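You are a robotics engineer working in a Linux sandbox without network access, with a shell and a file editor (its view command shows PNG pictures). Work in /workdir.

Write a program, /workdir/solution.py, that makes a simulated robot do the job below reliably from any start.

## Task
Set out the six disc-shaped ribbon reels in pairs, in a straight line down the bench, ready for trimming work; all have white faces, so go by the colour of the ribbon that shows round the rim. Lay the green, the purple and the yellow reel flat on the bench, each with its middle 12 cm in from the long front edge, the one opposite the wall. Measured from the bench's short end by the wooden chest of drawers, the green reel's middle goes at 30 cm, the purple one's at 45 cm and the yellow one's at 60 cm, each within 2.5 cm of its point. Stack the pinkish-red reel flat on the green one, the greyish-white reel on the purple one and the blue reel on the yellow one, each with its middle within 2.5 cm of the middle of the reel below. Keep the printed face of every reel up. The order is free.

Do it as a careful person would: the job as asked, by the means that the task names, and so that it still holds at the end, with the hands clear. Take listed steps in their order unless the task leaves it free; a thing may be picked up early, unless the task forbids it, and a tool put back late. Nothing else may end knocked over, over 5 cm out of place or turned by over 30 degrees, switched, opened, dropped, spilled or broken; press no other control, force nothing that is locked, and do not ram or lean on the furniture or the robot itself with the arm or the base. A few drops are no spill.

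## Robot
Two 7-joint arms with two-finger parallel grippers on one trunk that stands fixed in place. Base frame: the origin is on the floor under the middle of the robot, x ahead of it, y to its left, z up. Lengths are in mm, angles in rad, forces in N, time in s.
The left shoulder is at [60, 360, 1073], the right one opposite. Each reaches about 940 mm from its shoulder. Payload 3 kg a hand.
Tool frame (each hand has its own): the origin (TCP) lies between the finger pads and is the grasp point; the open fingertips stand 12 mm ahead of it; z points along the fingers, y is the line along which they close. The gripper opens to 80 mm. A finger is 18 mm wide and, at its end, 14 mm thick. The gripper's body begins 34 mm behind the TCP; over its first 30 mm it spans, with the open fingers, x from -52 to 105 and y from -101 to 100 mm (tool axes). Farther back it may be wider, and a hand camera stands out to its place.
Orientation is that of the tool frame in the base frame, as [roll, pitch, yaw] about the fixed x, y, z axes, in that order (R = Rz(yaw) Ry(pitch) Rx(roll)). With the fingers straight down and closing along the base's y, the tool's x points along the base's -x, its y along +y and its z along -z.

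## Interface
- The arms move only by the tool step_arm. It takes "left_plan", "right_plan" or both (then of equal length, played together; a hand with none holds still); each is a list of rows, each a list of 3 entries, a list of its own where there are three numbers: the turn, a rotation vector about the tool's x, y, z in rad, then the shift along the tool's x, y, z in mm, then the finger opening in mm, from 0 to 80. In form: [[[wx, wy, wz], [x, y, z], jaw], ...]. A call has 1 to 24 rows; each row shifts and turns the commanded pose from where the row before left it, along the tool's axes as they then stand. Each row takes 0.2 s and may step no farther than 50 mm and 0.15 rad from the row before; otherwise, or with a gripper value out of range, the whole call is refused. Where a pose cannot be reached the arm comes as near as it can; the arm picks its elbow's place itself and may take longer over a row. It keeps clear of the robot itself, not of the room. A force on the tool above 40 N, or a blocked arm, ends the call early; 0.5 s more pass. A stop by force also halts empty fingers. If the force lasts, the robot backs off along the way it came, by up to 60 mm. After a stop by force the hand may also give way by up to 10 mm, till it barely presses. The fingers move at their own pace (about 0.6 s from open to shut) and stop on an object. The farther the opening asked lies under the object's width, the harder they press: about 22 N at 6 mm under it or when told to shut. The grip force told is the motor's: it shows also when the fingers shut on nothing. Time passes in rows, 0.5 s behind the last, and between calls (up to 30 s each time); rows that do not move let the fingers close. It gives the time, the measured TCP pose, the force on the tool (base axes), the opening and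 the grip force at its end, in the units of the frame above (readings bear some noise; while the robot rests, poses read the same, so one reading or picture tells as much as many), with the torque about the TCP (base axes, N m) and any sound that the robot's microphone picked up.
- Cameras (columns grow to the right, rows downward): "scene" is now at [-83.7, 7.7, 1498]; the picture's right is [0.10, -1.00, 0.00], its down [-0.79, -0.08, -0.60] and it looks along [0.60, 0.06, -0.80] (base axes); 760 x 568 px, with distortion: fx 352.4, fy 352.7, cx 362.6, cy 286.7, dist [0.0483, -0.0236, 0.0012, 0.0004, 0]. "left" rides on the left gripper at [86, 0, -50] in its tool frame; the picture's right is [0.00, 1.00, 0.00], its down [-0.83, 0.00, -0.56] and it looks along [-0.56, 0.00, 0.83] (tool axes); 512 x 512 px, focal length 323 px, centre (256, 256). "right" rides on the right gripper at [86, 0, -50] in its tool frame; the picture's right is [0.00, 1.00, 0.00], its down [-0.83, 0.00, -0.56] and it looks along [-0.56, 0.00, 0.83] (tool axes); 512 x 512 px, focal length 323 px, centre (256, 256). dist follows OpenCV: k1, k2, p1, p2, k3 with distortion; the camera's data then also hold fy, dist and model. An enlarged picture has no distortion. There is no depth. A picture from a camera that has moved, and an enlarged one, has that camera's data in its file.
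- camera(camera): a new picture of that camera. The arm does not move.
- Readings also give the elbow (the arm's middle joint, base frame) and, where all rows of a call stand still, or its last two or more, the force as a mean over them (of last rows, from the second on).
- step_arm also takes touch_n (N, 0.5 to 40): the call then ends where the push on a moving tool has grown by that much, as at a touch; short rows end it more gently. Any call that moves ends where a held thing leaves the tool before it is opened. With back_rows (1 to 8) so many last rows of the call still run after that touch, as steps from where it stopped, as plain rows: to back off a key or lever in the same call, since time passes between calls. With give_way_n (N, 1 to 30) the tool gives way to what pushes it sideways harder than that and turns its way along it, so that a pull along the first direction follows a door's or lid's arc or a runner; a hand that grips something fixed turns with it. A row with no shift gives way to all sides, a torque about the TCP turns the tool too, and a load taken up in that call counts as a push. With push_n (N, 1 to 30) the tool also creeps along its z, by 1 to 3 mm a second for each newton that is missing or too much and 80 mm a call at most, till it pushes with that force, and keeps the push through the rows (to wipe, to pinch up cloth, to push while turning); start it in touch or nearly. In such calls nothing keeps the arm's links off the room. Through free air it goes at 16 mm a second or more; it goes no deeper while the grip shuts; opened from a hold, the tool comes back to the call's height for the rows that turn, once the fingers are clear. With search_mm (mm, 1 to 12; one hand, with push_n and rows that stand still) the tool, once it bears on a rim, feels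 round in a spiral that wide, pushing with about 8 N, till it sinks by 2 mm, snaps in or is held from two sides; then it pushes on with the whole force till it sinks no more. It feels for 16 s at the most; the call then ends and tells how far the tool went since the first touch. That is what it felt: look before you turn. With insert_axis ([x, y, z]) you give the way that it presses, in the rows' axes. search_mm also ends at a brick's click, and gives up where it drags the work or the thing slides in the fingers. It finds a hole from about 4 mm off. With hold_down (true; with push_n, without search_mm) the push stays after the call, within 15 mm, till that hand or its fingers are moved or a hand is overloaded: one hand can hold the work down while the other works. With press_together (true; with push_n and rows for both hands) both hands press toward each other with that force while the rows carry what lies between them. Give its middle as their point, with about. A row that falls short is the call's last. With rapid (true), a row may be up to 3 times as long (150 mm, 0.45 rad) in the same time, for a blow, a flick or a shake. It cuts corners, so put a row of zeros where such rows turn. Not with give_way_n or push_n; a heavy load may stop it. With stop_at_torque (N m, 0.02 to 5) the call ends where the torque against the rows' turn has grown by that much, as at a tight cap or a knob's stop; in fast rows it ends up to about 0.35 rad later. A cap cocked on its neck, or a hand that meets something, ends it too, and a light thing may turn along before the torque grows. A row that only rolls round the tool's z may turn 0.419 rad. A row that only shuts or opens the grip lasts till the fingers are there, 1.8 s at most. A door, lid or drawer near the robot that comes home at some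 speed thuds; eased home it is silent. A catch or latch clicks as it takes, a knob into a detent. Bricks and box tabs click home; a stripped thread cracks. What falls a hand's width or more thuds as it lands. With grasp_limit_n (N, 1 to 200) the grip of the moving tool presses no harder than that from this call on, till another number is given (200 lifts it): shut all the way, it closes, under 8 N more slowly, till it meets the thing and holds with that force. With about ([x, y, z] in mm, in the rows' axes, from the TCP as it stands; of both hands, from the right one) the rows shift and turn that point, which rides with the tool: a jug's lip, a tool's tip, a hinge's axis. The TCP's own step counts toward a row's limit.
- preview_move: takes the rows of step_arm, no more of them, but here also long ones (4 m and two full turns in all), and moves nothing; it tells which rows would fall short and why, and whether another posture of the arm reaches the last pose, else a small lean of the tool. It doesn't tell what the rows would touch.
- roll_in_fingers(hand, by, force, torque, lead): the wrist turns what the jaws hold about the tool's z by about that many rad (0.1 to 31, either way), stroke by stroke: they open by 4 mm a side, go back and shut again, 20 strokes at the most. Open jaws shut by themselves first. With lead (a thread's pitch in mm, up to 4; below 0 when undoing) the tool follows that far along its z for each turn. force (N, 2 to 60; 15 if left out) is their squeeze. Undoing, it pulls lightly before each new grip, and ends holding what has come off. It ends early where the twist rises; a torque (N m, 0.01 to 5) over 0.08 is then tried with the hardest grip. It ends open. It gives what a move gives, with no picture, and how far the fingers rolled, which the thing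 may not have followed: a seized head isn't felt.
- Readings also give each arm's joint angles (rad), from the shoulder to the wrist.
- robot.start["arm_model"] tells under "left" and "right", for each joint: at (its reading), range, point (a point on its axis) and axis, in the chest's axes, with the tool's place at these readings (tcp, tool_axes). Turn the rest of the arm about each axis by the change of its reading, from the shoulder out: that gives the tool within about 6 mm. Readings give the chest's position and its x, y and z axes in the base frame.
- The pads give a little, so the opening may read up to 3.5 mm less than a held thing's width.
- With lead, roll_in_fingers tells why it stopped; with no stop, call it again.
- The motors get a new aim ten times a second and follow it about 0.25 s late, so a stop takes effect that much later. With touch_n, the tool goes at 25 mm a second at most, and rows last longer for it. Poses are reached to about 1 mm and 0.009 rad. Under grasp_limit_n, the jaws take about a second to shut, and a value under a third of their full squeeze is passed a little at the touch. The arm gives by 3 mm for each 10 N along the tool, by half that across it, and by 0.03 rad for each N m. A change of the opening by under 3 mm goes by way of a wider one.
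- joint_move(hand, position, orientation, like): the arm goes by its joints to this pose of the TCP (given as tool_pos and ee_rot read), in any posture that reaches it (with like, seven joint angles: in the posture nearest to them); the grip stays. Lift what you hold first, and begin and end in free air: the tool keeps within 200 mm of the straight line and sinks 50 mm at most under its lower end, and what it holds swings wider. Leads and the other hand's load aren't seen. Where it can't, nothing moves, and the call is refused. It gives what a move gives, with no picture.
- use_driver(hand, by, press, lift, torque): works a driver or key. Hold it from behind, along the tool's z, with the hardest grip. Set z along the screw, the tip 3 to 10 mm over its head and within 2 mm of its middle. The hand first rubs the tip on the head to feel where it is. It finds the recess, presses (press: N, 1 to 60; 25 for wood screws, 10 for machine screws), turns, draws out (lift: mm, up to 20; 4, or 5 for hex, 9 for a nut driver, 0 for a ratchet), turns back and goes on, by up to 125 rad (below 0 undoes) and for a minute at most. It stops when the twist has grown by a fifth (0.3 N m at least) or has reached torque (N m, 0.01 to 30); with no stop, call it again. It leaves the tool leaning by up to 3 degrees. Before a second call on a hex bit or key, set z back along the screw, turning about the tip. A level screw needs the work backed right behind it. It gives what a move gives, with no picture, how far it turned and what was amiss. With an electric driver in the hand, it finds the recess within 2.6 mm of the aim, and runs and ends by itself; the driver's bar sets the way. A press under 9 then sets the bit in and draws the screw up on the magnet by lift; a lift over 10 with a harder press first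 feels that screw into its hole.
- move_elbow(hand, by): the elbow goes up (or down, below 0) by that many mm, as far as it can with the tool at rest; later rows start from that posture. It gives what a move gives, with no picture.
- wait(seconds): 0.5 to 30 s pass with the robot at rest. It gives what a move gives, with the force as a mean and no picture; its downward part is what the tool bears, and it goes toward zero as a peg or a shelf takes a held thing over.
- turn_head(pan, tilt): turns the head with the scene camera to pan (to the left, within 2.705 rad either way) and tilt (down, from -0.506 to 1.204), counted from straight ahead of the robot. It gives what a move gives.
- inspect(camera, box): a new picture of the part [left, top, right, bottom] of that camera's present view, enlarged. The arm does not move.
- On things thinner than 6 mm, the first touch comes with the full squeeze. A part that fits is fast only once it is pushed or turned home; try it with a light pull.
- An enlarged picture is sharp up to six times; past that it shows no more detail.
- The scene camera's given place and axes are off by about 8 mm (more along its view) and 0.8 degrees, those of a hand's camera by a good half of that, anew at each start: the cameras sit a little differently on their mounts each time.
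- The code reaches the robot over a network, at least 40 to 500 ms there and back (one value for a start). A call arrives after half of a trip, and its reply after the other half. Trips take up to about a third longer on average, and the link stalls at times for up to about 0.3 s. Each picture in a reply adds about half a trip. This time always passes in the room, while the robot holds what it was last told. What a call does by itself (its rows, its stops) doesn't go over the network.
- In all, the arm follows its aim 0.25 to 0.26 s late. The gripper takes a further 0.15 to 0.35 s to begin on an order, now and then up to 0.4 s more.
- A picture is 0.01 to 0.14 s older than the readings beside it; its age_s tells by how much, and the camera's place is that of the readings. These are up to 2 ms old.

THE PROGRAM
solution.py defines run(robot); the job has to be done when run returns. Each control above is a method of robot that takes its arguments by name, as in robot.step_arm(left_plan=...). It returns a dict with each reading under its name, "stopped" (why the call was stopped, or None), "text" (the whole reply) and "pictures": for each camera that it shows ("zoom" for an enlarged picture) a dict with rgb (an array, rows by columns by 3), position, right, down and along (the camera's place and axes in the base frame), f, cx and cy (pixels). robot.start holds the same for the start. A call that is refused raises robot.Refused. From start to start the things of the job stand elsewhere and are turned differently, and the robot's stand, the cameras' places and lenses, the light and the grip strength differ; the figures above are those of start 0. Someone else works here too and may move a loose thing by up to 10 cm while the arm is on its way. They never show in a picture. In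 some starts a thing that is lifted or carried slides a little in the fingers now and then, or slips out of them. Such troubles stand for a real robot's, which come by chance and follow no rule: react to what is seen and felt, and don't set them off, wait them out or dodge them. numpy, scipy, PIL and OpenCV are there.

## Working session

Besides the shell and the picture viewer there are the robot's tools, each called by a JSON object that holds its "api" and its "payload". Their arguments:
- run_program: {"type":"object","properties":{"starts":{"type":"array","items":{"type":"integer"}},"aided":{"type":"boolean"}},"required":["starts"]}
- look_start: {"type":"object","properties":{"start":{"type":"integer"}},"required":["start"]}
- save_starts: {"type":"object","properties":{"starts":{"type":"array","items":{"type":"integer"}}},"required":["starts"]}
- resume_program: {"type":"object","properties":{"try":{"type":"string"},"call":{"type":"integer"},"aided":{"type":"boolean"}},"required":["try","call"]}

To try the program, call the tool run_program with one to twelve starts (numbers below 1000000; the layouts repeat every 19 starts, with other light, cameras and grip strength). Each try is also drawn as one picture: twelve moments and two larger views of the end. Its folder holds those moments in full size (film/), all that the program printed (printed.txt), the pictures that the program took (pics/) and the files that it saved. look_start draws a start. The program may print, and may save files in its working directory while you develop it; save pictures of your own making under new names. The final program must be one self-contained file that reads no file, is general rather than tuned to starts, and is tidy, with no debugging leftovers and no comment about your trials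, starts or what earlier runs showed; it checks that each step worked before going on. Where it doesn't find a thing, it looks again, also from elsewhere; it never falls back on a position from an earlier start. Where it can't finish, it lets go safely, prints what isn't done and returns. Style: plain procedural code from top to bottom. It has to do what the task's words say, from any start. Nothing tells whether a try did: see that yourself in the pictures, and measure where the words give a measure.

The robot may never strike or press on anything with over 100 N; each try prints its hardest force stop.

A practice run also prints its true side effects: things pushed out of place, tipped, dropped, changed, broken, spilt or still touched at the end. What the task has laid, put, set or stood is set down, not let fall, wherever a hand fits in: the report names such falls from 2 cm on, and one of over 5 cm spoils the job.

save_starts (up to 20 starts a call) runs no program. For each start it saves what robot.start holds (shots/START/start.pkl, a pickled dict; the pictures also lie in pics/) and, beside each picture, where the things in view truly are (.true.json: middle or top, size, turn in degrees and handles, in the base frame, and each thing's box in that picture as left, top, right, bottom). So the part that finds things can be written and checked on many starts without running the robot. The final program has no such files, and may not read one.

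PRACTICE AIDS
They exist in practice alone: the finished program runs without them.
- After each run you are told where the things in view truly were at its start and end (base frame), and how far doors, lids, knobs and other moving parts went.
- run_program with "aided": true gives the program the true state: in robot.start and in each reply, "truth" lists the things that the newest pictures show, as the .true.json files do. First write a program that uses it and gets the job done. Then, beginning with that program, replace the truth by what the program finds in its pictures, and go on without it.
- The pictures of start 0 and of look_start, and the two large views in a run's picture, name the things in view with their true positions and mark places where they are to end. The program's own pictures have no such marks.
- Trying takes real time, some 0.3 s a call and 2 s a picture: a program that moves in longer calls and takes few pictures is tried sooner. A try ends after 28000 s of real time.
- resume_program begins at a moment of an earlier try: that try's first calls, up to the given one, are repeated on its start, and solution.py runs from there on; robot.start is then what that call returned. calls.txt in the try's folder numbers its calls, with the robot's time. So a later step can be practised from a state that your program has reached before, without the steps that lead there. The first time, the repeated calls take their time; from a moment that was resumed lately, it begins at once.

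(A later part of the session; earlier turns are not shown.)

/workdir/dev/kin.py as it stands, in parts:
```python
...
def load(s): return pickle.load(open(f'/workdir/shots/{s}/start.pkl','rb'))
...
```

View /workdir/runs/002_start0/film.png

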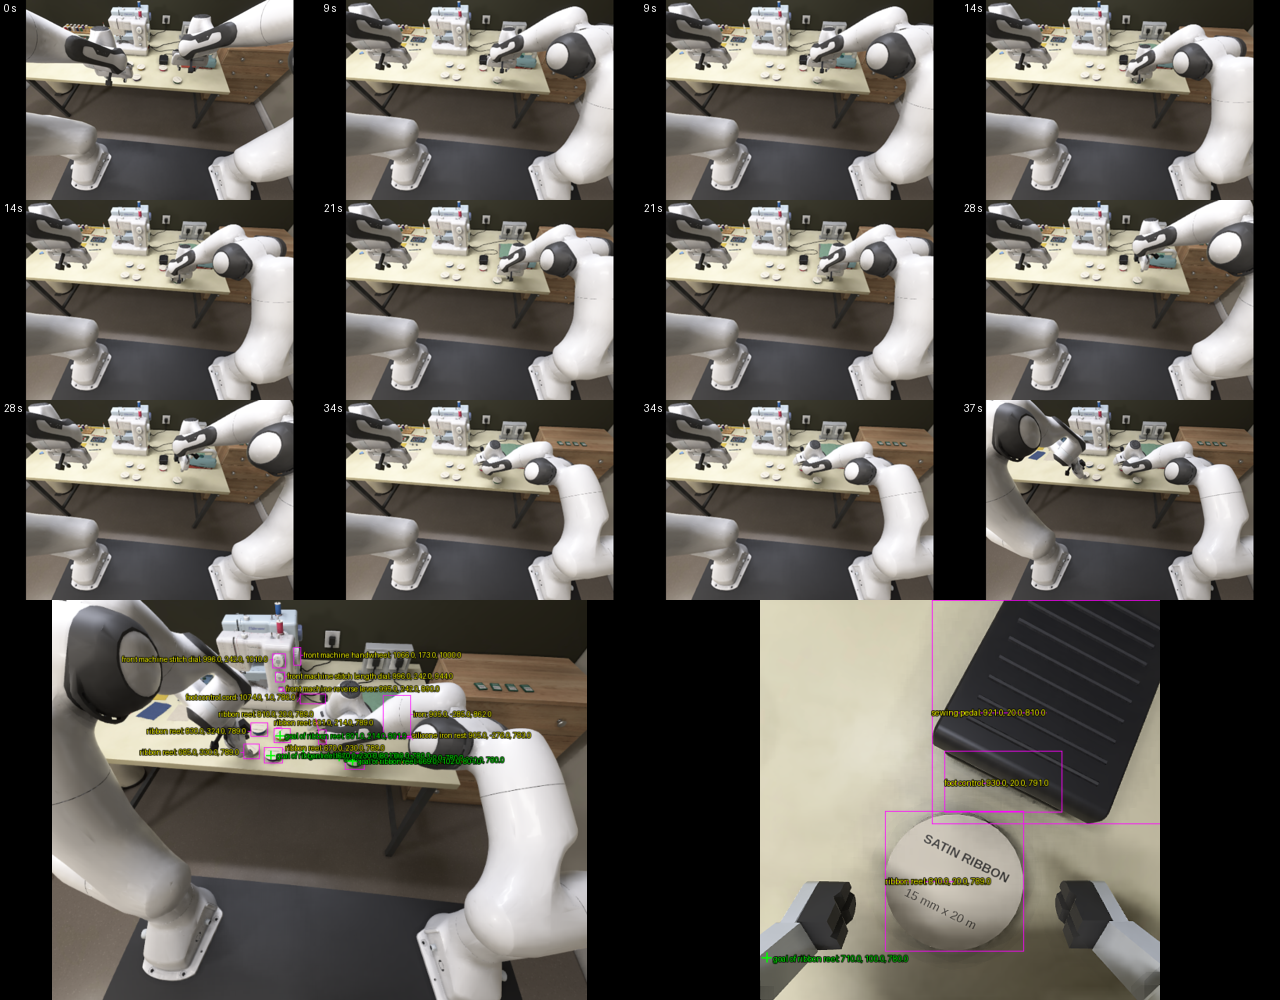

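```bash
cd /workdir/runs/002_start0; python3 -c "
from PIL import Image
W=Image.new('RGB',(1520,1136))
for i,n in enumerate(['003_zoom','007_zoom','024_zoom','026_left']): W.paste(Image.open(f'pics/{n}.png'),(760*(i%2),568*(i//2)))
W.save('/tmp/a.png')"
```

```text
(no output)
```

View /tmp/a.png

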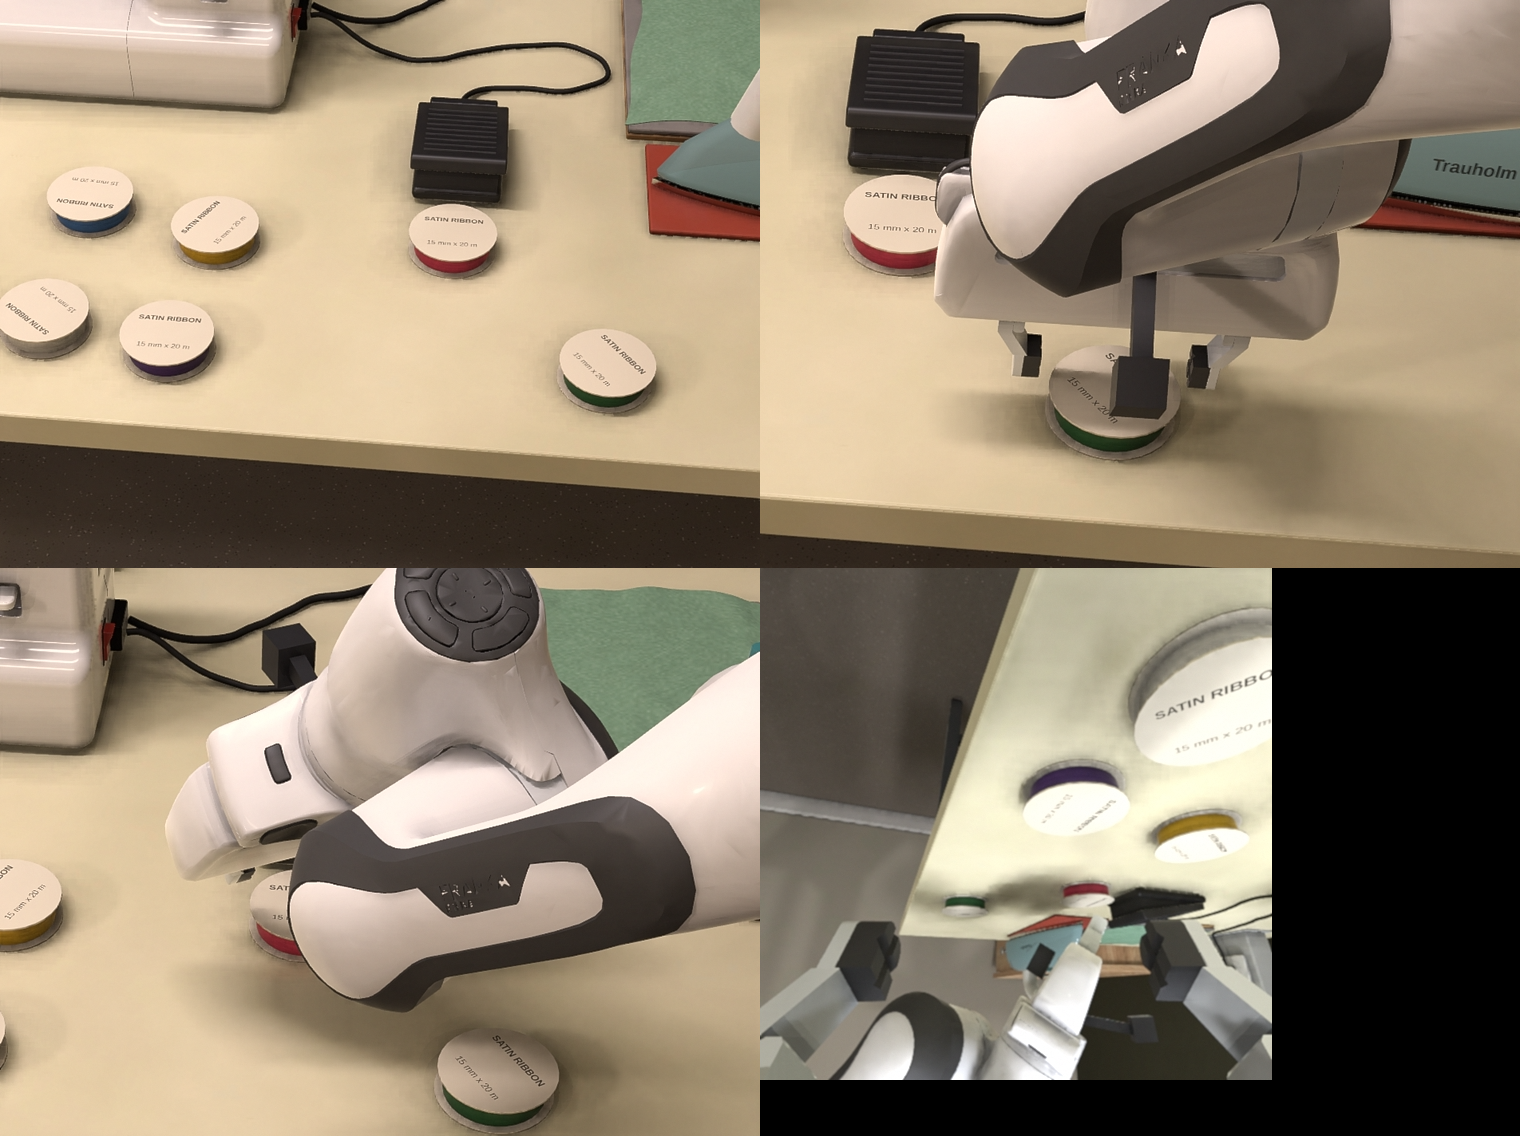

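```bash
cd /workdir; cat > dev/lib0.py <<'E'
import time, pickle
import numpy as np
from scipy.spatial.transform import Rotation as Rot

def ori(head, lean, flip=False):
    R = Rot.from_euler('z', head).as_matrix() @ Rot.from_euler('y', -lean).as_matrix() @ np.diag([-1, 1, -1.])
    return R @ np.diag([-1, -1, 1.]) if flip else R

def pose(r, h):
    return np.array(r[h + '_tool_pos'], float), Rot.from_euler('xyz', r[h + '_ee_rot']).as_matrix()

def rows(p0, R0, p1, R1, jaw, step=45, turn=0.14):
    w = Rot.from_matrix(R0.T @ R1).as_rotvec()
    n = int(max(1, np.ceil(np.linalg.norm(p1 - p0) / step), np.ceil(np.linalg.norm(w) / turn)))
    out = []
    for i in range(n):
        R = R0 @ Rot.from_rotvec(w * i / n).as_matrix()
        out.append([(w / n).tolist(), (R.T @ (p1 - p0) / n).tolist(), jaw])
    return out

class S: pass
def setup(robot):
    S.robot = robot; S.r = robot.start; S.cmd = {h: pose(S.r, h) for h in ('left', 'right')}
def show(h, tag=''):
    r = S.r; p, R = S.cmd[h]; q, Q = pose(r, h)
    print(tag, h, 't', r['t'], q, 'err', (q - p).round(1), Rot.from_matrix(Q @ R.T).as_rotvec().round(3), (r['stopped'] or '')[:70], 'F', r.get(h + '_mean force', r[h + '_ft_force']), 'w', r[h+'_gripper_width'], r[h+'_finger_force'], r.get('sound', ''))
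def go(h, p, R, jaw=80, step=45, quiet=False, **k):
    p = np.array(p, float)
    plan = rows(*S.cmd[h], p, R, jaw, step)
    S.cmd[h] = (p, R)
    for i in range(0, len(plan), 24):
        S.r = S.robot.step_arm(**{h + '_plan': plan[i:i + 24]}, **k)
        if S.r['stopped']: break
    if not quiet: show(h, 'go')
    if S.r['stopped']: S.cmd[h] = pose(S.r, h)
def wait(h, s=0.5):
    S.r = S.robot.wait(seconds=s); show(h, 'wait')
def reels(r):
    return [t for t in (r['truth']['things'] if isinstance(r['truth'], dict) else r['truth']) if t['name'] == 'ribbon reel']
E
cat dev/lib0.py > solution.py; cat >> solution.py <<'E'
def run(robot):
    setup(robot)
    h = 'right'
    g = min(reels(S.r), key=lambda t: t['centre'][1])['centre']
    x, y = g[:2]
    for z, jaw in ((794, 0), (797, 0), (794, 68), (800, 0), (794, 0)):
        print('--- z', z, 'jaw', jaw)
        go(h, [x, y, 860], ori(0, 0)); wait(h); wait(h)
        r = robot.camera(camera=h)
        g = min(reels(r), key=lambda t: np.hypot(t['centre'][0] - x, t['centre'][1] - y)); print(g)
        x, y = g['centre'][:2]
        go(h, [x, y, 820], ori(0, 0), step=15)
        go(h, [x, y, z], ori(0, 0), touch_n=5); wait(h)
        go(h, [x, y, z], ori(0, 0), jaw); wait(h)
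        for dz in (10, 30, 50):
            go(h, [x, y, z + dz], ori(0, 0), jaw, step=10)
        wait(h, 2)
        r = robot.camera(camera=h); print(min(reels(r), key=lambda t: np.hypot(t['centre'][0] - x, t['centre'][1] - y)))
        go(h, [x + 10, y - 60, z + 50], ori(0, 0), jaw, step=20)
        go(h, [x, y, z + 50], ori(0, 0), jaw, step=20)
        go(h, [x, y, z + 8], ori(0, 0), jaw, step=15)
        go(h, [x, y, z - 3], ori(0, 0), jaw, touch_n=3)
        go(h, *S.cmd[h], 80)
E
```

```text
(no output)
```

{"api": "run_program", "payload": {"starts": [0,1], "aided": true}}

```text
start 0: the program ran to its end; ended at 109 s after 95 calls; force stops 0; side effects: none; picture: runs/003_start0/film.png
truly, at the start (base frame, mm): ribbon reel middle [671.0, -103.0, 789.0], turned -142.0 degrees; bench front strip top [720.0, 400.0, 780.0], turned -90.0 degrees; ribbon reel middle [670.0, 230.0, 789.0], turned -90.0 degrees; ribbon reel middle [801.0, 214.0, 789.0], turned -28.0 degrees; ribbon reel middle [810.0, 20.0, 789.0], turned -90.0 degrees; ribbon reel middle [685.0, 330.0, 789.0], turned 52.0 degrees; ribbon reel middle [830.0, 324.0, 789.0], turned 86.0 degrees; iron heat dial middle [905.0, -300.0, 865.0], turned to 0.0 degrees (shut 0.0, open 270.0); iron middle [905.0, -285.0, 862.0], turned -90.0 degrees; silicone iron rest middle [905.0, -276.0, 783.0], turned -90.0 degrees; sewing pedal middle [921.0, 20.0, 810.0], turned to -0.0 degrees (shut 0.0, open 10.0)
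truly, at the end (base frame, mm): ribbon reel middle [676.0, -137.0, 789.0], turned -145.0 degrees; bench front strip top [720.0, 400.0, 780.0], turned -90.0 degrees; ribbon reel middle [670.0, 230.0, 789.0], turned -90.0 degrees; ribbon reel middle [801.0, 214.0, 789.0], turned -28.0 degrees; ribbon reel middle [810.0, 20.0, 789.0], turned -90.0 degrees; ribbon reel middle [685.0, 330.0, 789.0], turned 52.0 degrees; ribbon reel middle [830.0, 324.0, 789.0], turned 86.0 degrees; silicone iron rest middle [905.0, -276.0, 783.0], turned -90.0 degrees; iron middle [905.0, -285.0, 862.0], turned -90.0 degrees; sewing pedal middle [921.0, 20.0, 810.0], turned to -0.0 degrees (shut 0.0, open 10.0); foot control middle [930.0, 20.0, 791.0], turned -90.0 degrees; foot control cord middle [1074.0, 1.0, 786.0]; felt-topped pressing board middle [1100.0, -250.0, 786.0], turned -90.0 degrees; creased napkin middle [1104.0, -254.0, 793.0]
truly, parts that move: iron heat dial turns from 0 (shut) to 270 (open) degrees: 0 at the start, 0 to 0 on the way, 0 at the end; sewing pedal turns from 0 (shut) to 10 (open) degrees: -0 at the start, -0 to -0 on the way, -0 at the end
 -0.5, -0.1] w 70.0 21.4 
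go right t 87.0 [ 676.3 -135.4  799.6] err [ 0.1  0.  -0.1] [0. 0. 0.]  F [0.0, -0.07, -0.17] w 80.1 0.1 
--- z 794 jaw 0
go right t 88.0 [ 676.6 -137.1  860.1] err [ 0.6 -1.1  0.1] [ 0.004 -0.002  0.004]  F [-0.4, -0.4, -1.4] w 80.1 0.1 
wait right t 89.0 [ 676.7 -137.   860.2] err [ 0.7 -1.   0.2] [ 0.004 -0.002  0.004]  F [0.12, 0.32, 0.11] w 80.1 0.0 
wait right t 90.1 [ 676.7 -137.   860.3] err [ 0.7 -1.   0.3] [ 0.004 -0.002  0.004]  F [-0.06, -0.14, -0.18] w 80.1 0.0 
{'name': 'ribbon reel', 'centre': [678.0, -136.0, 789.0], 'size': [72.0, 72.0, 18.0], 'yaw': -145.0, 'tilt': 0, 'foot_top_z': [780.0, 798.0]}
go right t 91.4 [ 678.3 -137.   820.1] err [ 0.3 -1.   0.1] [ 0.004 -0.002  0.004]  F [0.2, 1.0, 0.5] w 80.1 0.1 
go right t 93.0 [ 678.  -136.4  795.7] err [ 0.  -0.4  1.7] [ 0.004 -0.002  0.004]  F [0.1, 0.0, 0.6] w 80.1 0.0 
wait right t 94.1 [ 677.9 -136.5  795.2] err [-0.1 -0.5  1.2] [ 0.004 -0.002  0.004]  F [0.14, -0.03, -0.08] w 80.1 0.2 
go right t 95.8 [ 677.9 -136.5  795.2] err [-0.1 -0.5  1.2] [ 0.004 -0.002  0.004]  F [-0.06, 0.31, 0.07] w 70.5 22.1 
wait right t 96.9 [ 677.9 -136.4  795.2] err [-0.1 -0.4  1.2] [ 0.004 -0.002  0.004]  F [-0.09, 0.14, -0.07] w 70.5 22.5 
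go right t 97.8 [ 677.3 -136.5  804.6] err [-0.7 -0.5  0.6] [ 0.004 -0.002  0.004]  F [-0.6, 0.2, -0.1] w 70.5 22.2 
go right t 98.8 [ 677.6 -136.3  823.6] err [-0.4 -0.3 -0.4] [ 0.004 -0.002  0.004]  F [-0.6, 0.4, -1.8] w 70.5 22.1 
go right t 99.8 [ 677.5 -136.6  844.7] err [-0.5 -0.6  0.7] [ 0.004 -0.002  0.004]  F [0.1, -0.3, -1.5] w 70.5 22.3 
wait right t 102.4 [ 677.5 -136.6  844.5] err [-0.5 -0.6  0.5] [ 0.004 -0.002  0.004]  F [0.0, -0.06, -0.31] w 70.5 22.0 
{'name': 'ribbon reel', 'centre': [677.0, -136.0, 838.0], 'size': [72.0, 72.0, 18.0], 'yaw': -145.0, 'tilt': 0, 'foot_top_z': [829.0, 848.0]}
go right t 103.9 [ 687.5 -196.5  843.6] err [-0.5 -0.5 -0.4] [ 0.004 -0.002  0.006]  F [-0.6, 0.4, -1.3] w 70.5 21.3 
go right t 105.3 [ 677.1 -137.6  843.3] err [-0.9 -1.6 -0.7] [ 0.004 -0.002  0.004]  F [-0.3, -1.1, -1.8] w 70.5 21.7 
go right t 106.5 [ 676.4 -136.1  801.7] err [-1.6 -0.1 -0.3] [ 0.004 -0.003  0.004]  F [0.1, 0.4, 0.4] w 70.5 22.3 
go right t 107.7 [ 676.5 -136.7  795.2] err [-1.5 -0.7  4.2] [ 0.004 -0.002  0.004] stopped in row 1 (right hand): the force on the tool changed by as muc F [-0.2, 0.8, 0.1] w 70.5 21.9 
go right t 108.9 [ 676.5 -136.7  795.1] err [ 0.   0.  -0.1] [0. 0. 0.]  F [0.04, -0.18, 0.11] w 80.3 0.1

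start 1: the program ran to its end; ended at 136 s after 95 calls; force stops 0; side effects: none; picture: runs/003_start1/film.png
truly, at the start (base frame, mm): ribbon reel middle [707.0, -269.0, 789.0], turned -150.0 degrees; bench front strip top [770.0, 400.0, 780.0], turned -90.0 degrees; ribbon reel middle [720.0, 230.0, 789.0], turned -90.0 degrees; ribbon reel middle [860.0, 200.0, 789.0], turned -90.0 degrees; ribbon reel middle [860.0, 20.0, 789.0], turned -90.0 degrees; ribbon reel middle [745.0, 354.0, 789.0], turned -81.0 degrees; ribbon reel middle [882.0, 314.0, 789.0], turned -94.0 degrees; iron heat dial middle [955.0, -300.0, 865.0], turned to 0.0 degrees (shut 0.0, open 270.0); iron middle [955.0, -285.0, 862.0], turned -90.0 degrees; silicone iron rest middle [955.0, -276.0, 783.0], turned -90.0 degrees
truly, at the end (base frame, mm): ribbon reel middle [742.0, -222.0, 789.0], turned -152.0 degrees; bench front strip top [770.0, 400.0, 780.0], turned -90.0 degrees; ribbon reel middle [720.0, 230.0, 789.0], turned -90.0 degrees; ribbon reel middle [860.0, 200.0, 789.0], turned -90.0 degrees; ribbon reel middle [860.0, 20.0, 789.0], turned -90.0 degrees; ribbon reel middle [745.0, 354.0, 789.0], turned -81.0 degrees; ribbon reel middle [882.0, 314.0, 789.0], turned -94.0 degrees; silicone iron rest middle [955.0, -276.0, 783.0], turned -90.0 degrees; iron middle [955.0, -285.0, 862.0], turned -90.0 degrees; sewing pedal middle [971.0, 20.0, 810.0], turned to -0.0 degrees (shut 0.0, open 10.0); foot control middle [980.0, 20.0, 791.0], turned -90.0 degrees; felt-topped pressing board middle [1150.0, -250.0, 786.0], turned -90.0 degrees; creased napkin middle [1154.0, -254.0, 793.0]; foot control cord middle [1124.0, 1.0, 786.0]
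truly, parts that move: iron heat dial turns from 0 (shut) to 270 (open) degrees: 0 at the start, 0 to 0 on the way, 0 at the end; sewing pedal turns from 0 (shut) to 10 (open) degrees: -0 at the start, -0 to -0 on the way, -0 at the end
6] w 70.3 23.1 
go right t 108.9 [ 741.4 -223.2  799.8] err [-0.2 -0.1 -0.5] [0. 0. 0.]  F [-0.24, 0.09, 0.45] w 80.1 0.0 
--- z 794 jaw 0
go right t 110.2 [ 739.1 -221.6  858.7] err [-1.9 -0.6 -1.3] [ 0.001 -0.002 -0.002]  F [0.2, -0.2, -0.6] w 80.1 0.1 
wait right t 111.5 [ 739.4 -221.6  859. ] err [-1.6 -0.6 -1. ] [ 0.001 -0.002 -0.002]  F [0.07, 0.04, 0.04] w 80.1 0.0 
wait right t 112.9 [ 739.4 -221.6  859.1] err [-1.6 -0.6 -0.9] [ 0.001 -0.002 -0.002]  F [-0.18, -0.02, 0.11] w 80.1 0.1 
{'name': 'ribbon reel', 'centre': [742.0, -223.0, 789.0], 'size': [72.0, 72.0, 18.0], 'yaw': -152.0, 'tilt': 0, 'foot_top_z': [780.0, 798.0]}
go right t 114.8 [ 741.5 -221.7  819.4] err [-0.5  1.3 -0.6] [ 0.001 -0.002 -0.002]  F [0.0, -0.3, -0.9] w 80.1 0.0 
go right t 116.7 [ 740.7 -222.6  792.6] err [-1.3  0.4 -1.4] [ 0.001 -0.002 -0.002]  F [-0.2, 0.3, -0.2] w 80.1 0.1 
wait right t 118.1 [ 740.8 -222.6  792.7] err [-1.2  0.4 -1.3] [ 0.001 -0.002 -0.002]  F [-0.12, 0.17, -0.48] w 80.1 0.1 
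go right t 120.1 [ 740.8 -222.4  792.6] err [-1.2  0.6 -1.4] [-0.    -0.002 -0.004]  F [0.1, 0.03, -0.04] w 71.0 24.0 
wait right t 121.4 [ 740.8 -222.3  792.6] err [-1.2  0.7 -1.4] [-0.    -0.002 -0.004]  F [-0.02, -0.14, 0.16] w 71.0 23.7 
go right t 122.5 [ 740.9 -221.1  802.4] err [-1.1  1.9 -1.6] [-0.    -0.002 -0.004]  F [0.6, -0.5, -0.5] w 71.0 23.9 
go right t 123.7 [ 740.7 -221.2  822.3] err [-1.3  1.8 -1.7] [-0.    -0.002 -0.004]  F [0.4, -0.5, -0.3] w 71.0 23.5 
go right t 125.0 [ 740.9 -221.2  842.6] err [-1.1  1.8 -1.4] [-0.    -0.002 -0.004]  F [-0.1, 0.0, 0.4] w 71.0 23.9 
wait right t 127.8 [ 740.9 -221.2  842.5] err [-1.1  1.8 -1.5] [-0.    -0.002 -0.004]  F [-0.08, -0.06, -0.28] w 71.0 23.6 
{'name': 'ribbon reel', 'centre': [742.0, -221.0, 839.0], 'size': [72.0, 72.0, 18.0], 'yaw': -152.0, 'tilt': 0, 'foot_top_z': [830.0, 849.0]}
go right t 130.0 [ 750.  -281.8  843.2] err [-2.   1.2 -0.8] [-0.004 -0.002 -0.004]  F [-1.2, -0.7, -0.3] w 71.0 24.0 
go right t 131.7 [ 740.6 -222.2  843.4] err [-1.4  0.8 -0.6] [-0.009  0.    -0.002]  F [0.0, 0.0, -0.1] w 71.0 24.3 
go right t 133.1 [ 741.6 -220.9  801.4] err [-0.4  2.1 -0.6] [-0.008 -0.002 -0.002]  F [0.1, -0.1, -0.9] w 71.0 23.8 
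go right t 134.7 [ 741.6 -221.8  792.7] err [-0.4  1.2  1.7] [-0.008  0.    -0.002] stopped in row 1 (right hand): the force on the tool changed by as muc F [-1.3, -0.1, -0.1] w 71.0 24.1 
go right t 136.1 [ 741.6 -221.8  792.7] err [0. 0. 0.] [0. 0. 0.]  F [0.17, 0.04, 0.03] w 80.0 0.1
```

```bash
cd /workdir/runs; grep -v '^wait' 003_start0/printed.txt | sed -e "s/'name': 'ribbon reel', //; s/'size.*18.0\], //; s/ \[[-0-9. ]*\]  F.*\] w/ w/" | cut -c1-200 | head -62; echo; grep -E "^(---|\{)|left the" 003_start1/printed.txt | cut -c1-200
```

```text
--- z 794 jaw 0
go right t 1.6 [ 671.1 -104.9  863.3] err [ 0.1 -1.9  3.3] w 80.2 0.1 
{'centre': [671.0, -103.0, 789.0], 'yaw': -142.0, 'tilt': 0, 'foot_top_z': [780.0, 798.0]}
go right t 5.1 [ 671.3 -103.2  821. ] err [ 0.3 -0.2  1. ] w 80.2 0.0 
go right t 6.7 [ 671.2 -103.9  795.1] err [ 0.2 -0.9  1.1] w 80.2 0.0 
go right t 9.0 [ 671.1 -103.9  795.1] err [ 0.1 -0.9  1.1] w 70.5 21.9 
go right t 10.8 [ 671.7 -104.5  805. ] err [ 0.7 -1.5  1. ] w 70.5 21.7 
go right t 11.8 [ 671.6 -104.1  824.6] err [ 0.6 -1.1  0.6] w 70.5 21.8 
go right t 12.8 [ 670.4 -104.5  844.5] err [-0.6 -1.5  0.5] w 70.5 21.7 
{'centre': [670.0, -104.0, 839.0], 'yaw': -142.0, 'tilt': 0, 'foot_top_z': [830.0, 848.0]}
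go right t 16.9 [ 681.4 -162.3  843.5] err [ 0.4  0.7 -0.5] w 70.5 22.3 
go right t 18.3 [ 670.6 -101.9  844.3] err [-0.4  1.1  0.3] w 70.5 21.8 
go right t 19.5 [ 669.8 -102.   801.5] err [-1.2  1.  -0.5] w 70.5 22.1 
go right t 20.7 [ 669.3 -101.9  795. ] err [-1.7  1.1  4. ] [ 0. -0. -0.] stopped in row 1 (right hand): the force on the tool changed by as muc F [0.2, 0.0, 0.3] w 70.5 22.1 
go right t 21.9 [ 670.4 -101.9  794.9] err [ 1.1  0.  -0.1] w 79.9 0.1 
--- z 797 jaw 0
go right t 22.9 [ 672.5 -102.9  860. ] err [1.5 0.1 0. ] w 79.9 0.1 
{'centre': [670.0, -102.0, 789.0], 'yaw': -142.0, 'tilt': 0, 'foot_top_z': [780.0, 798.0]}
go right t 26.4 [ 671.2 -102.8  819.6] err [ 1.2 -0.8 -0.4] w 79.9 0.0 
go right t 27.9 [ 671.4 -103.   795.9] err [ 1.4 -1.  -1.1] w 79.9 0.1 
go right t 30.6 [ 671.3 -102.9  796.2] err [ 1.3 -0.9 -0.8] w 70.6 22.3 
go right t 32.5 [ 671.1 -103.1  805.9] err [ 1.1 -1.1 -1.1] w 70.6 21.5 
go right t 33.5 [ 671.8 -102.8  826.7] err [ 1.8 -0.8 -0.3] w 70.6 22.1 
go right t 34.5 [ 671.3 -102.9  846.1] err [ 1.3 -0.9 -0.9] w 70.6 22.3 
{'centre': [670.0, -103.0, 840.0], 'yaw': -142.0, 'tilt': 0, 'foot_top_z': [830.0, 849.0]}
go right t 38.6 [ 681.4 -163.7  847.3] err [ 1.4 -1.7  0.3] w 70.6 22.1 
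go right t 40.0 [ 672.  -104.   847.1] err [ 2.  -2.   0.1] w 70.6 21.7 
go right t 41.1 [ 671.7 -103.6  804.6] err [ 1.7 -1.6 -0.4] w 70.6 22.1 
go right t 42.5 [ 671.8 -103.8  796.5] err [ 1.8 -1.8  2.5] [ 0. -0. -0.] stopped in row 1 (right hand): the force on the tool changed by as muc F [0.0, 0.5, -0.2] w 70.6 22.4 
go right t 43.7 [ 671.8 -103.8  796.5] err [0. 0. 0.] w 80.2 0.0 
--- z 794 jaw 68
go right t 44.6 [ 670.  -102.8  860.4] err [ 0.  -0.8  0.4] w 80.2 0.0 
{'centre': [671.0, -104.0, 789.0], 'yaw': -142.0, 'tilt': 0, 'foot_top_z': [780.0, 798.0]}
go right t 48.1 [ 670.9 -103.3  820. ] err [-0.1  0.7  0. ] w 80.2 0.1 
go right t 49.7 [ 671.2 -104.4  793.6] err [ 0.2 -0.4 -0.4] w 80.2 0.0 
go right t 51.8 [ 671.1 -104.4  793.4] err [ 0.1 -0.4 -0.6] w 70.9 11.0 
go right t 53.8 [ 670.4 -103.8  802.8] err [-0.6  0.2 -1.2] w 70.9 11.2 
go right t 54.8 [ 669.6 -103.7  823.3] err [-1.4  0.3 -0.7] w 70.9 11.0 
go right t 55.8 [ 670.3 -103.4  843.6] err [-0.7  0.6 -0.4] w 70.9 10.4 
{'centre': [670.0, -103.0, 839.0], 'yaw': -142.0, 'tilt': 0, 'foot_top_z': [830.0, 848.0]}
go right t 59.9 [ 681.2 -163.5  844.1] err [0.2 0.5 0.1] w 70.9 10.6 
go right t 62.0 [ 671.7 -103.   843.4] err [ 0.7  1.  -0.6] [ 0.     0.002 -0.002] stopped in row 4 (right hand): the held thing left the tool; the comma F [-0.1, 0.0, -0.3] w 68.1 0.0 
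go right t 63.2 [ 672.9 -103.4  810.1] err [1.9 0.6 8.1] w 68.4 0.9 
go right t 64.2 [ 671.9 -103.8  810.1] err [ 0.9  0.2 19.1] [-0.016 -0.005 -0.006] stopped in row 1 (right hand): the force on the tool changed by as muc F [0.5, -0.4, 0.3] w 67.9 0.1 
go right t 65.2 [ 671.  -103.   810.7] err [-0.9  0.8  0.6] w 79.8 0.1 
--- z 800 jaw 0
go right t 66.2 [ 669.9 -106.6  860.2] err [-1.1 -2.6  0.2] w 79.9 0.1 
{'centre': [676.0, -136.0, 789.0], 'yaw': -145.0, 'tilt': 0, 'foot_top_z': [780.0, 798.0]}
go right t 69.8 [ 673.9 -136.2  818.7] err [-2.1 -0.2 -1.3] w 79.9 0.2 
go right t 71.2 [ 674.7 -136.4  799.4] err [-1.3 -0.4 -0.6] w 79.9 0.1 
go right t 73.8 [ 674.7 -136.4  799.5] err [-1.3 -0.4 -0.5] w 70.0 22.2 
go right t 75.8 [ 674.4 -136.3  810.1] err [-1.6 -0.3  0.1] w 70.0 21.8 
go right t 76.8 [ 675.4 -136.1  830.3] err [-0.6 -0.1  0.3] w 70.0 22.2 
go right t 77.8 [ 675.6 -137.1  849.4] err [-0.4 -1.1 -0.6] w 70.0 21.4 
{'centre': [677.0, -137.0, 839.0], 'yaw': -145.0, 'tilt': 0, 'foot_top_z': [830.0, 849.0]}
go right t 81.9 [ 685.9 -195.4  848.4] err [-0.1  0.6 -1.6] w 70.0 21.9 
go right t 83.3 [ 675.2 -136.   849.5] err [-0.8  0.  -0.5] w 70.0 22.2 
go right t 84.5 [ 676.  -135.6  807.1] err [ 0.   0.4 -0.9] w 70.0 22.0 
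go right t 85.8 [ 676.2 -135.4  799.7] err [0.2 0.6 2.7] [0.012 0.005 0.004] stopped in row 1 (right hand): the force on the tool changed by as muc F [-0.1, -0.5, -0.1] w 70.0 21.4 
go right t 87.0 [ 676.3 -135.4  799.6] err [ 0.1  0.  -0.1] w 80.1 0.1 
--- z 794 jaw 0
go right t 88.0 [ 676.6 -137.1  860.1] err [ 0.6 -1.1  0.1] w 80.1 0.1 

--- z 794 jaw 0
{'name': 'ribbon reel', 'centre': [735.0, -221.0, 789.0], 'size': [72.0, 72.0, 18.0], 'yaw': -152.0, 'tilt': 0, 'foot_top_z': [780.0, 798.0]}
{'name': 'ribbon reel', 'centre': [736.0, -222.0, 840.0], 'size': [72.0, 72.0, 18.0], 'yaw': -152.0, 'tilt': 0, 'foot_top_z': [831.0, 849.0]}
--- z 797 jaw 0
{'name': 'ribbon reel', 'centre': [737.0, -221.0, 789.0], 'size': [72.0, 72.0, 18.0], 'yaw': -152.0, 'tilt': 0, 'foot_top_z': [780.0, 798.0]}
{'name': 'ribbon reel', 'centre': [738.0, -222.0, 839.0], 'size': [72.0, 72.0, 18.0], 'yaw': -152.0, 'tilt': 0, 'foot_top_z': [830.0, 849.0]}
--- z 794 jaw 68
{'name': 'ribbon reel', 'centre': [738.0, -221.0, 789.0], 'size': [72.0, 72.0, 18.0], 'yaw': -152.0, 'tilt': 0, 'foot_top_z': [780.0, 798.0]}
{'name': 'ribbon reel', 'centre': [739.0, -221.0, 839.0], 'size': [72.0, 72.0, 18.0], 'yaw': -152.0, 'tilt': 0, 'foot_top_z': [829.0, 848.0]}
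--- z 800 jaw 0
{'name': 'ribbon reel', 'centre': [741.0, -221.0, 789.0], 'size': [72.0, 72.0, 18.0], 'yaw': -152.0, 'tilt': 0, 'foot_top_z': [780.0, 798.0]}
{'name': 'ribbon reel', 'centre': [741.0, -220.0, 839.0], 'size': [72.0, 72.0, 18.0], 'yaw': -152.0, 'tilt': 0, 'foot_top_z': [829.0, 848.0]}
--- z 794 jaw 0
{'name': 'ribbon reel', 'centre': [742.0, -223.0, 789.0], 'size': [72.0, 72.0, 18.0], 'yaw': -152.0, 'tilt': 0, 'foot_top_z': [780.0, 798.0]}
{'name': 'ribbon reel', 'centre': [742.0, -221.0, 839.0], 'size': [72.0, 72.0, 18.0], 'yaw': -152.0, 'tilt': 0, 'foot_top_z': [830.0, 849.0]}
```

```bash
cd /workdir; ls runs/003_start0 runs/003_start0/pics | head -30; df -h . | tail -1; python3 -c "
import pickle
for s in range(19):
    d=pickle.load(open(f'shots/{s}/start.pkl','rb')); print(s,d['left_ee_rot'],d['right_ee_rot'],d['left_joint angles'][6],d['right_joint angles'][6], d['left_gripper_width'])
"
```

```text
runs/003_start0:
calls.txt
film
film.png
pics
printed.txt
solution.py

runs/003_start0/pics:
000_left.json
000_left.png
000_right.json
000_right.png
000_scene.json
000_scene.png
004_right.json
004_right.png
016_right.json
016_right.png
027_right.json
027_right.png
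039_right.json
039_right.png
050_right.json
050_right.png
062_right.json
062_right.png
072_right.json
072_right.png
084_right.json
/dev/vda        252G  1.5G   80G   2% /
0 [3.142, 0.0, -3.141] [-3.142, 0.0, -3.142] 0.169 0.442 80.0
1 [-3.141, 0.0, -3.142] [3.141, 0.0, -3.141] 0.157 0.347 80.0
2 [3.141, 0.0, -3.141] [3.141, 0.0, -3.141] -0.021 0.468 79.9
3 [3.141, 0.0, 3.141] [3.141, 0.0, -3.141] 0.016 0.431 79.9
4 [-3.141, 0.0, -3.141] [3.142, 0.0, 3.141] 0.077 0.36 80.0
5 [3.141, 0.0, 3.141] [3.141, 0.0, 3.141] 0.154 0.527 80.0
6 [-3.141, 0.0, -3.142] [3.141, 0.0, 3.141] 0.056 0.318 80.0
7 [3.142, 0.0, 3.142] [3.142, 0.0, 3.141] 0.206 0.332 80.0
8 [-3.141, 0.0, -3.141] [3.141, 0.0, -3.142] 0.143 0.375 80.2
9 [3.141, 0.0, -3.141] [-3.141, 0.0, 3.141] 0.072 0.365 80.1
10 [3.141, 0.0, 3.142] [3.142, 0.0, 3.141] 0.175 -0.714 80.0
11 [3.141, 0.0, 3.141] [3.141, 0.0, 3.142] 0.187 0.34 79.9
12 [3.141, 0.0, 3.141] [-3.142, 0.0, 3.141] 0.202 0.344 80.0
13 [-3.142, 0.0, -3.141] [-3.142, 0.0, 3.141] 0.176 0.216 80.1
14 [3.142, 0.0, -3.142] [-3.141, 0.0, -3.142] 0.077 0.246 80.2
15 [-3.142, 0.0, 3.142] [-3.142, 0.0, 3.141] 0.147 0.351 80.1
16 [-3.141, 0.0, 3.141] [3.142, 0.0, 3.142] 0.152 0.478 79.8
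17 [3.142, 0.0, -3.141] [3.142, 0.0, 3.142] 0.087 0.443 79.8
18 [3.141, 0.0, 3.141] [-3.141, 0.0, 3.142] 0.075 0.307 80.1
```

```bash
cd /workdir; cat > dev/collect.py <<'E'
import json
from types import SimpleNamespace
import numpy as np
from scipy.spatial.transform import Rotation

SIDE = {"left": 1, "right": -1}
UP = np.array([0., 0, 1])
def shoulder(hand): return np.array([60., 360 * SIDE[hand], 1073])
def bearing(hand, p):
    d = np.asarray(p)[:2] - shoulder(hand)[:2]; return np.arctan2(d[1], d[0])
def tool_axes(yaw, pitch):
    return Rotation.from_euler("ZY", [yaw, -pitch]).as_matrix() @ np.diag([-1., 1, -1])
def measured(w, hand):
    return np.array(w.reply[hand + "_tool_pos"], float), Rotation.from_euler("xyz", w.reply[hand + "_ee_rot"]).as_matrix()
def yaw_of(hand, p, R):
    mid = bearing(hand, p) - SIDE[hand] * np.pi / 4
    return mid + (np.arctan2(-R[0, 1], R[1, 1]) - mid + np.pi) % (2 * np.pi) - np.pi
def move(w, hand, pos, yaw, pitch, jaw=80, step=45, settle=0, **opt):
    p0, R0 = w.aim[hand]; pos = np.array(pos, float)
    yaw0 = yaw_of(hand, p0, R0)
    tilt0 = Rotation.from_euler("z", -yaw0).as_matrix() @ R0
    tw = Rotation.from_matrix(tilt0.T @ tool_axes(0, pitch)).as_rotvec()
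    n = max(np.linalg.norm(pos - p0) / step, (abs(yaw - yaw0) + np.linalg.norm(tw)) / 0.14)
    sh = np.r_[0.5, np.ones(int(np.ceil(n))), 0.4] if n > 1 else np.ones(1)
    rows = []; p, R = p0, R0
    for t in np.cumsum(sh) / sh.sum():
        q = p0 + t * (pos - p0)
        Q = Rotation.from_euler("z", yaw0 + t * (yaw - yaw0)).as_matrix() @ tilt0 @ Rotation.from_rotvec(t * tw).as_matrix()
        rows.append([Rotation.from_matrix(R.T @ Q).as_rotvec().tolist(), (R.T @ (q - p)).tolist(), jaw]); p, R = q, Q
    rows += [[[0, 0, 0], [0, 0, 0], jaw]] * settle
    for i in range(0, len(rows), 24):
        w.reply = w.robot.step_arm(**{hand + "_plan": rows[i:i + 24]}, **opt)
        if w.reply["stopped"]:
            w.aim[hand] = measured(w, hand); return w.reply["stopped"]
    w.aim[hand] = (p, R)
    e = measured(w, hand)[0] - p
    if np.linalg.norm(e) > 4: w.log.append(dict(tag='err', e=e.tolist(), p=p.tolist(), hand=hand, text=w.reply['text']))
def slack(hand, p, R):
    P = p - 207 * R[:, 2] - shoulder(hand); a = P @ R[:, 2]
    return 719 - np.hypot(np.linalg.norm(P - a * R[:, 2]) - 88, a)
def project(pic, P):
    d = P - pic['position']; z = d @ pic['along']
    return np.stack([d @ pic['right'] / z * pic['f'] + pic['cx'], d @ pic['down'] / z * pic['f'] + pic['cy']], -1)
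def things(r): return r['truth']['things'] if isinstance(r['truth'], dict) else r['truth']
def keep(w, tag, r):
    w.log.append(dict(tag=tag, t=w.reply['t'], truth=[t for t in things(r) if t['name'] in ('ribbon reel', 'bench front strip')]))
    return [np.array(t['centre']) for t in things(r) if t['name'] == 'ribbon reel']
def park(w, hand):
    p, R = w.aim[hand]
    if p[2] < 940:
        b = bearing(hand, p); yaw = yaw_of(hand, p, R)
        move(w, hand, [p[0] - 80 * np.cos(b), p[1] - 80 * np.sin(b), 960], yaw, np.arcsin(R[:2, 2] @ [np.cos(yaw), np.sin(yaw)]))
    move(w, hand, [380, 600 * SIDE[hand], 1020], 0, 0)
def survey(w):
    out = []
    for y0, y1 in ((-620, -10), (-110, 500)):
        P = np.array([[x, y, 780.] for x in (490, 1000) for y in (y0, y1)]); uv = project(w.scene, P)
        r = w.robot.inspect(camera='scene', box=[int(v) for v in (*uv.min(0), *uv.max(0))])
        for c in keep(w, 'zoom', r):
            if all(np.linalg.norm(c - o) > 5 for o in out): out.append(c)
    return out
def carry(w, c, dest):
    best = None
    for hand in SIDE:
        for lean in (0, 10, 15, 20, 25, 30, 35, 40):
            flip = lean > 15
            pitch = np.radians(-lean if flip else lean)
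            y0, y1 = (bearing(hand, p) - flip * SIDE[hand] * np.pi for p in (c, dest))
            s = min(slack(hand, c + 7 * UP, tool_axes(y0, pitch)), slack(hand, dest + 7 * UP, tool_axes(y1, pitch)))
            cost = lean + 3 * max(0, 25 - s)
            if s > 5 and (best is None or cost < best[0]): best = (cost, hand, y0, y1, pitch, s)
    cost, hand, y0, y1, pitch, s = best
    R = tool_axes(y0, pitch); b = bearing(hand, c); out = np.array([np.cos(b), np.sin(b), 0])
    move(w, hand, c + 7 * UP - 60 * R[:, 2] - 90 * out + 90 * UP, y0, pitch)
    for i in range(3):
        move(w, hand, c + 7 * UP - 60 * R[:, 2], y0, pitch, step=30, settle=2)
        seen = keep(w, 'look_' + hand, w.robot.camera(camera=hand))
        n = min(seen, key=lambda s: np.linalg.norm(s - c)); d = np.linalg.norm(n - c); c = n
        if d < 10: break
        print('moved', d)
    g = c + 7 * UP
    move(w, hand, g + 24 * UP, y0, pitch, step=15, settle=1)
    e = measured(w, hand)[0] - w.aim[hand][0]
    st = move(w, hand, g - 0.7 * e, y0, pitch, touch_n=4)
    e2 = measured(w, hand)[0] - g
    move(w, hand, w.aim[hand][0], y0, pitch, jaw=0)
    wd = w.reply[hand + '_gripper_width']
    st2 = move(w, hand, [g[0], g[1], 828], y0, pitch, jaw=0, step=15)
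    st2 = st2 or move(w, hand, [dest[0], dest[1], 828], y1, pitch, jaw=0, step=25)
    st3 = None if st2 else move(w, hand, dest + 2 * UP, y1, pitch, jaw=0, touch_n=3)
    w.log.append(dict(tag='carry', hand=hand, pitch=round(np.degrees(pitch)), slack=round(s), e=e.round(1).tolist(), e2=e2.round(1).tolist(), st=st, wd=wd, st2=st2, st3=bool(st3), z=w.reply[hand + '_tool_pos'][2], q=w.reply[hand + '_joint angles']))
    p, R = w.aim[hand]; yaw = yaw_of(hand, p, R)
    move(w, hand, p, yaw, pitch)
    move(w, hand, p + 45 * UP, yaw, pitch, step=15)
    park(w, hand)
def run(robot):
    w = SimpleNamespace(robot=robot, reply=robot.start, log=[])
    w.aim = {h: measured(w, h) for h in SIDE}
    strip = [t for t in things(robot.start) if 'strip' in t['name']][0]['top']
    try:
        for h in SIDE: park(w, h)
        robot.turn_head(pan=0, tilt=0.72)
        r = robot.camera(camera='scene'); keep(w, 'scene', r); w.scene = r['pictures']['scene']
        reels = survey(w)
        for hand in SIDE:
            c = min(reels, key=lambda c: np.linalg.norm(c - shoulder(hand))) + 9 * UP
            for dy, pitch, rel in ((0, 0, (-90, 0, 220)), (0.9, 0, (0, 0, 120)), (-0.9, 0, (0, 0, 120)), (0, 0, (-30, 80, 130)), (0, 0, (-30, -80, 130)), (0, 0.3, (20, 0, 90))):
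                yaw = bearing(hand, c) + dy
                move(w, hand, c - tool_axes(yaw, pitch) @ rel, yaw, pitch, settle=2)
                keep(w, 'cal_' + hand, robot.camera(camera=hand))
            park(w, hand)
        reels = sorted(survey(w), key=lambda c: c[1])
        if reels[0][0] > reels[1][0]: reels[:2] = reels[1::-1]
        four = sorted(reels[2:], key=lambda c: c[0])
        order = reels[:2] + sorted(four[:2], key=lambda c: c[1]) + sorted(four[2:], key=lambda c: c[1])
        for i, c in enumerate(order):
            dest = np.array([strip[0] - 10, strip[1] - 600 + 150 * (i // 2), 789 + 18 * (i % 2)])
            for k in range(3):
                carry(w, c, dest)
                now = survey(w)
                if min(np.linalg.norm(n - dest) for n in now) < 8: break
                rest = order[i + 1:] + [np.array([strip[0] - 10, strip[1] - 600 + 150 * (j // 2), 789 + 18 * (j % 2)]) for j in range(i)]
                c = max(now, key=lambda n: min(np.linalg.norm(n - o) for o in rest))
    finally:
        json.dump(w.log, open('log.json', 'w'))
E
cp dev/collect.py solution.py
```

```text
(no output)
```

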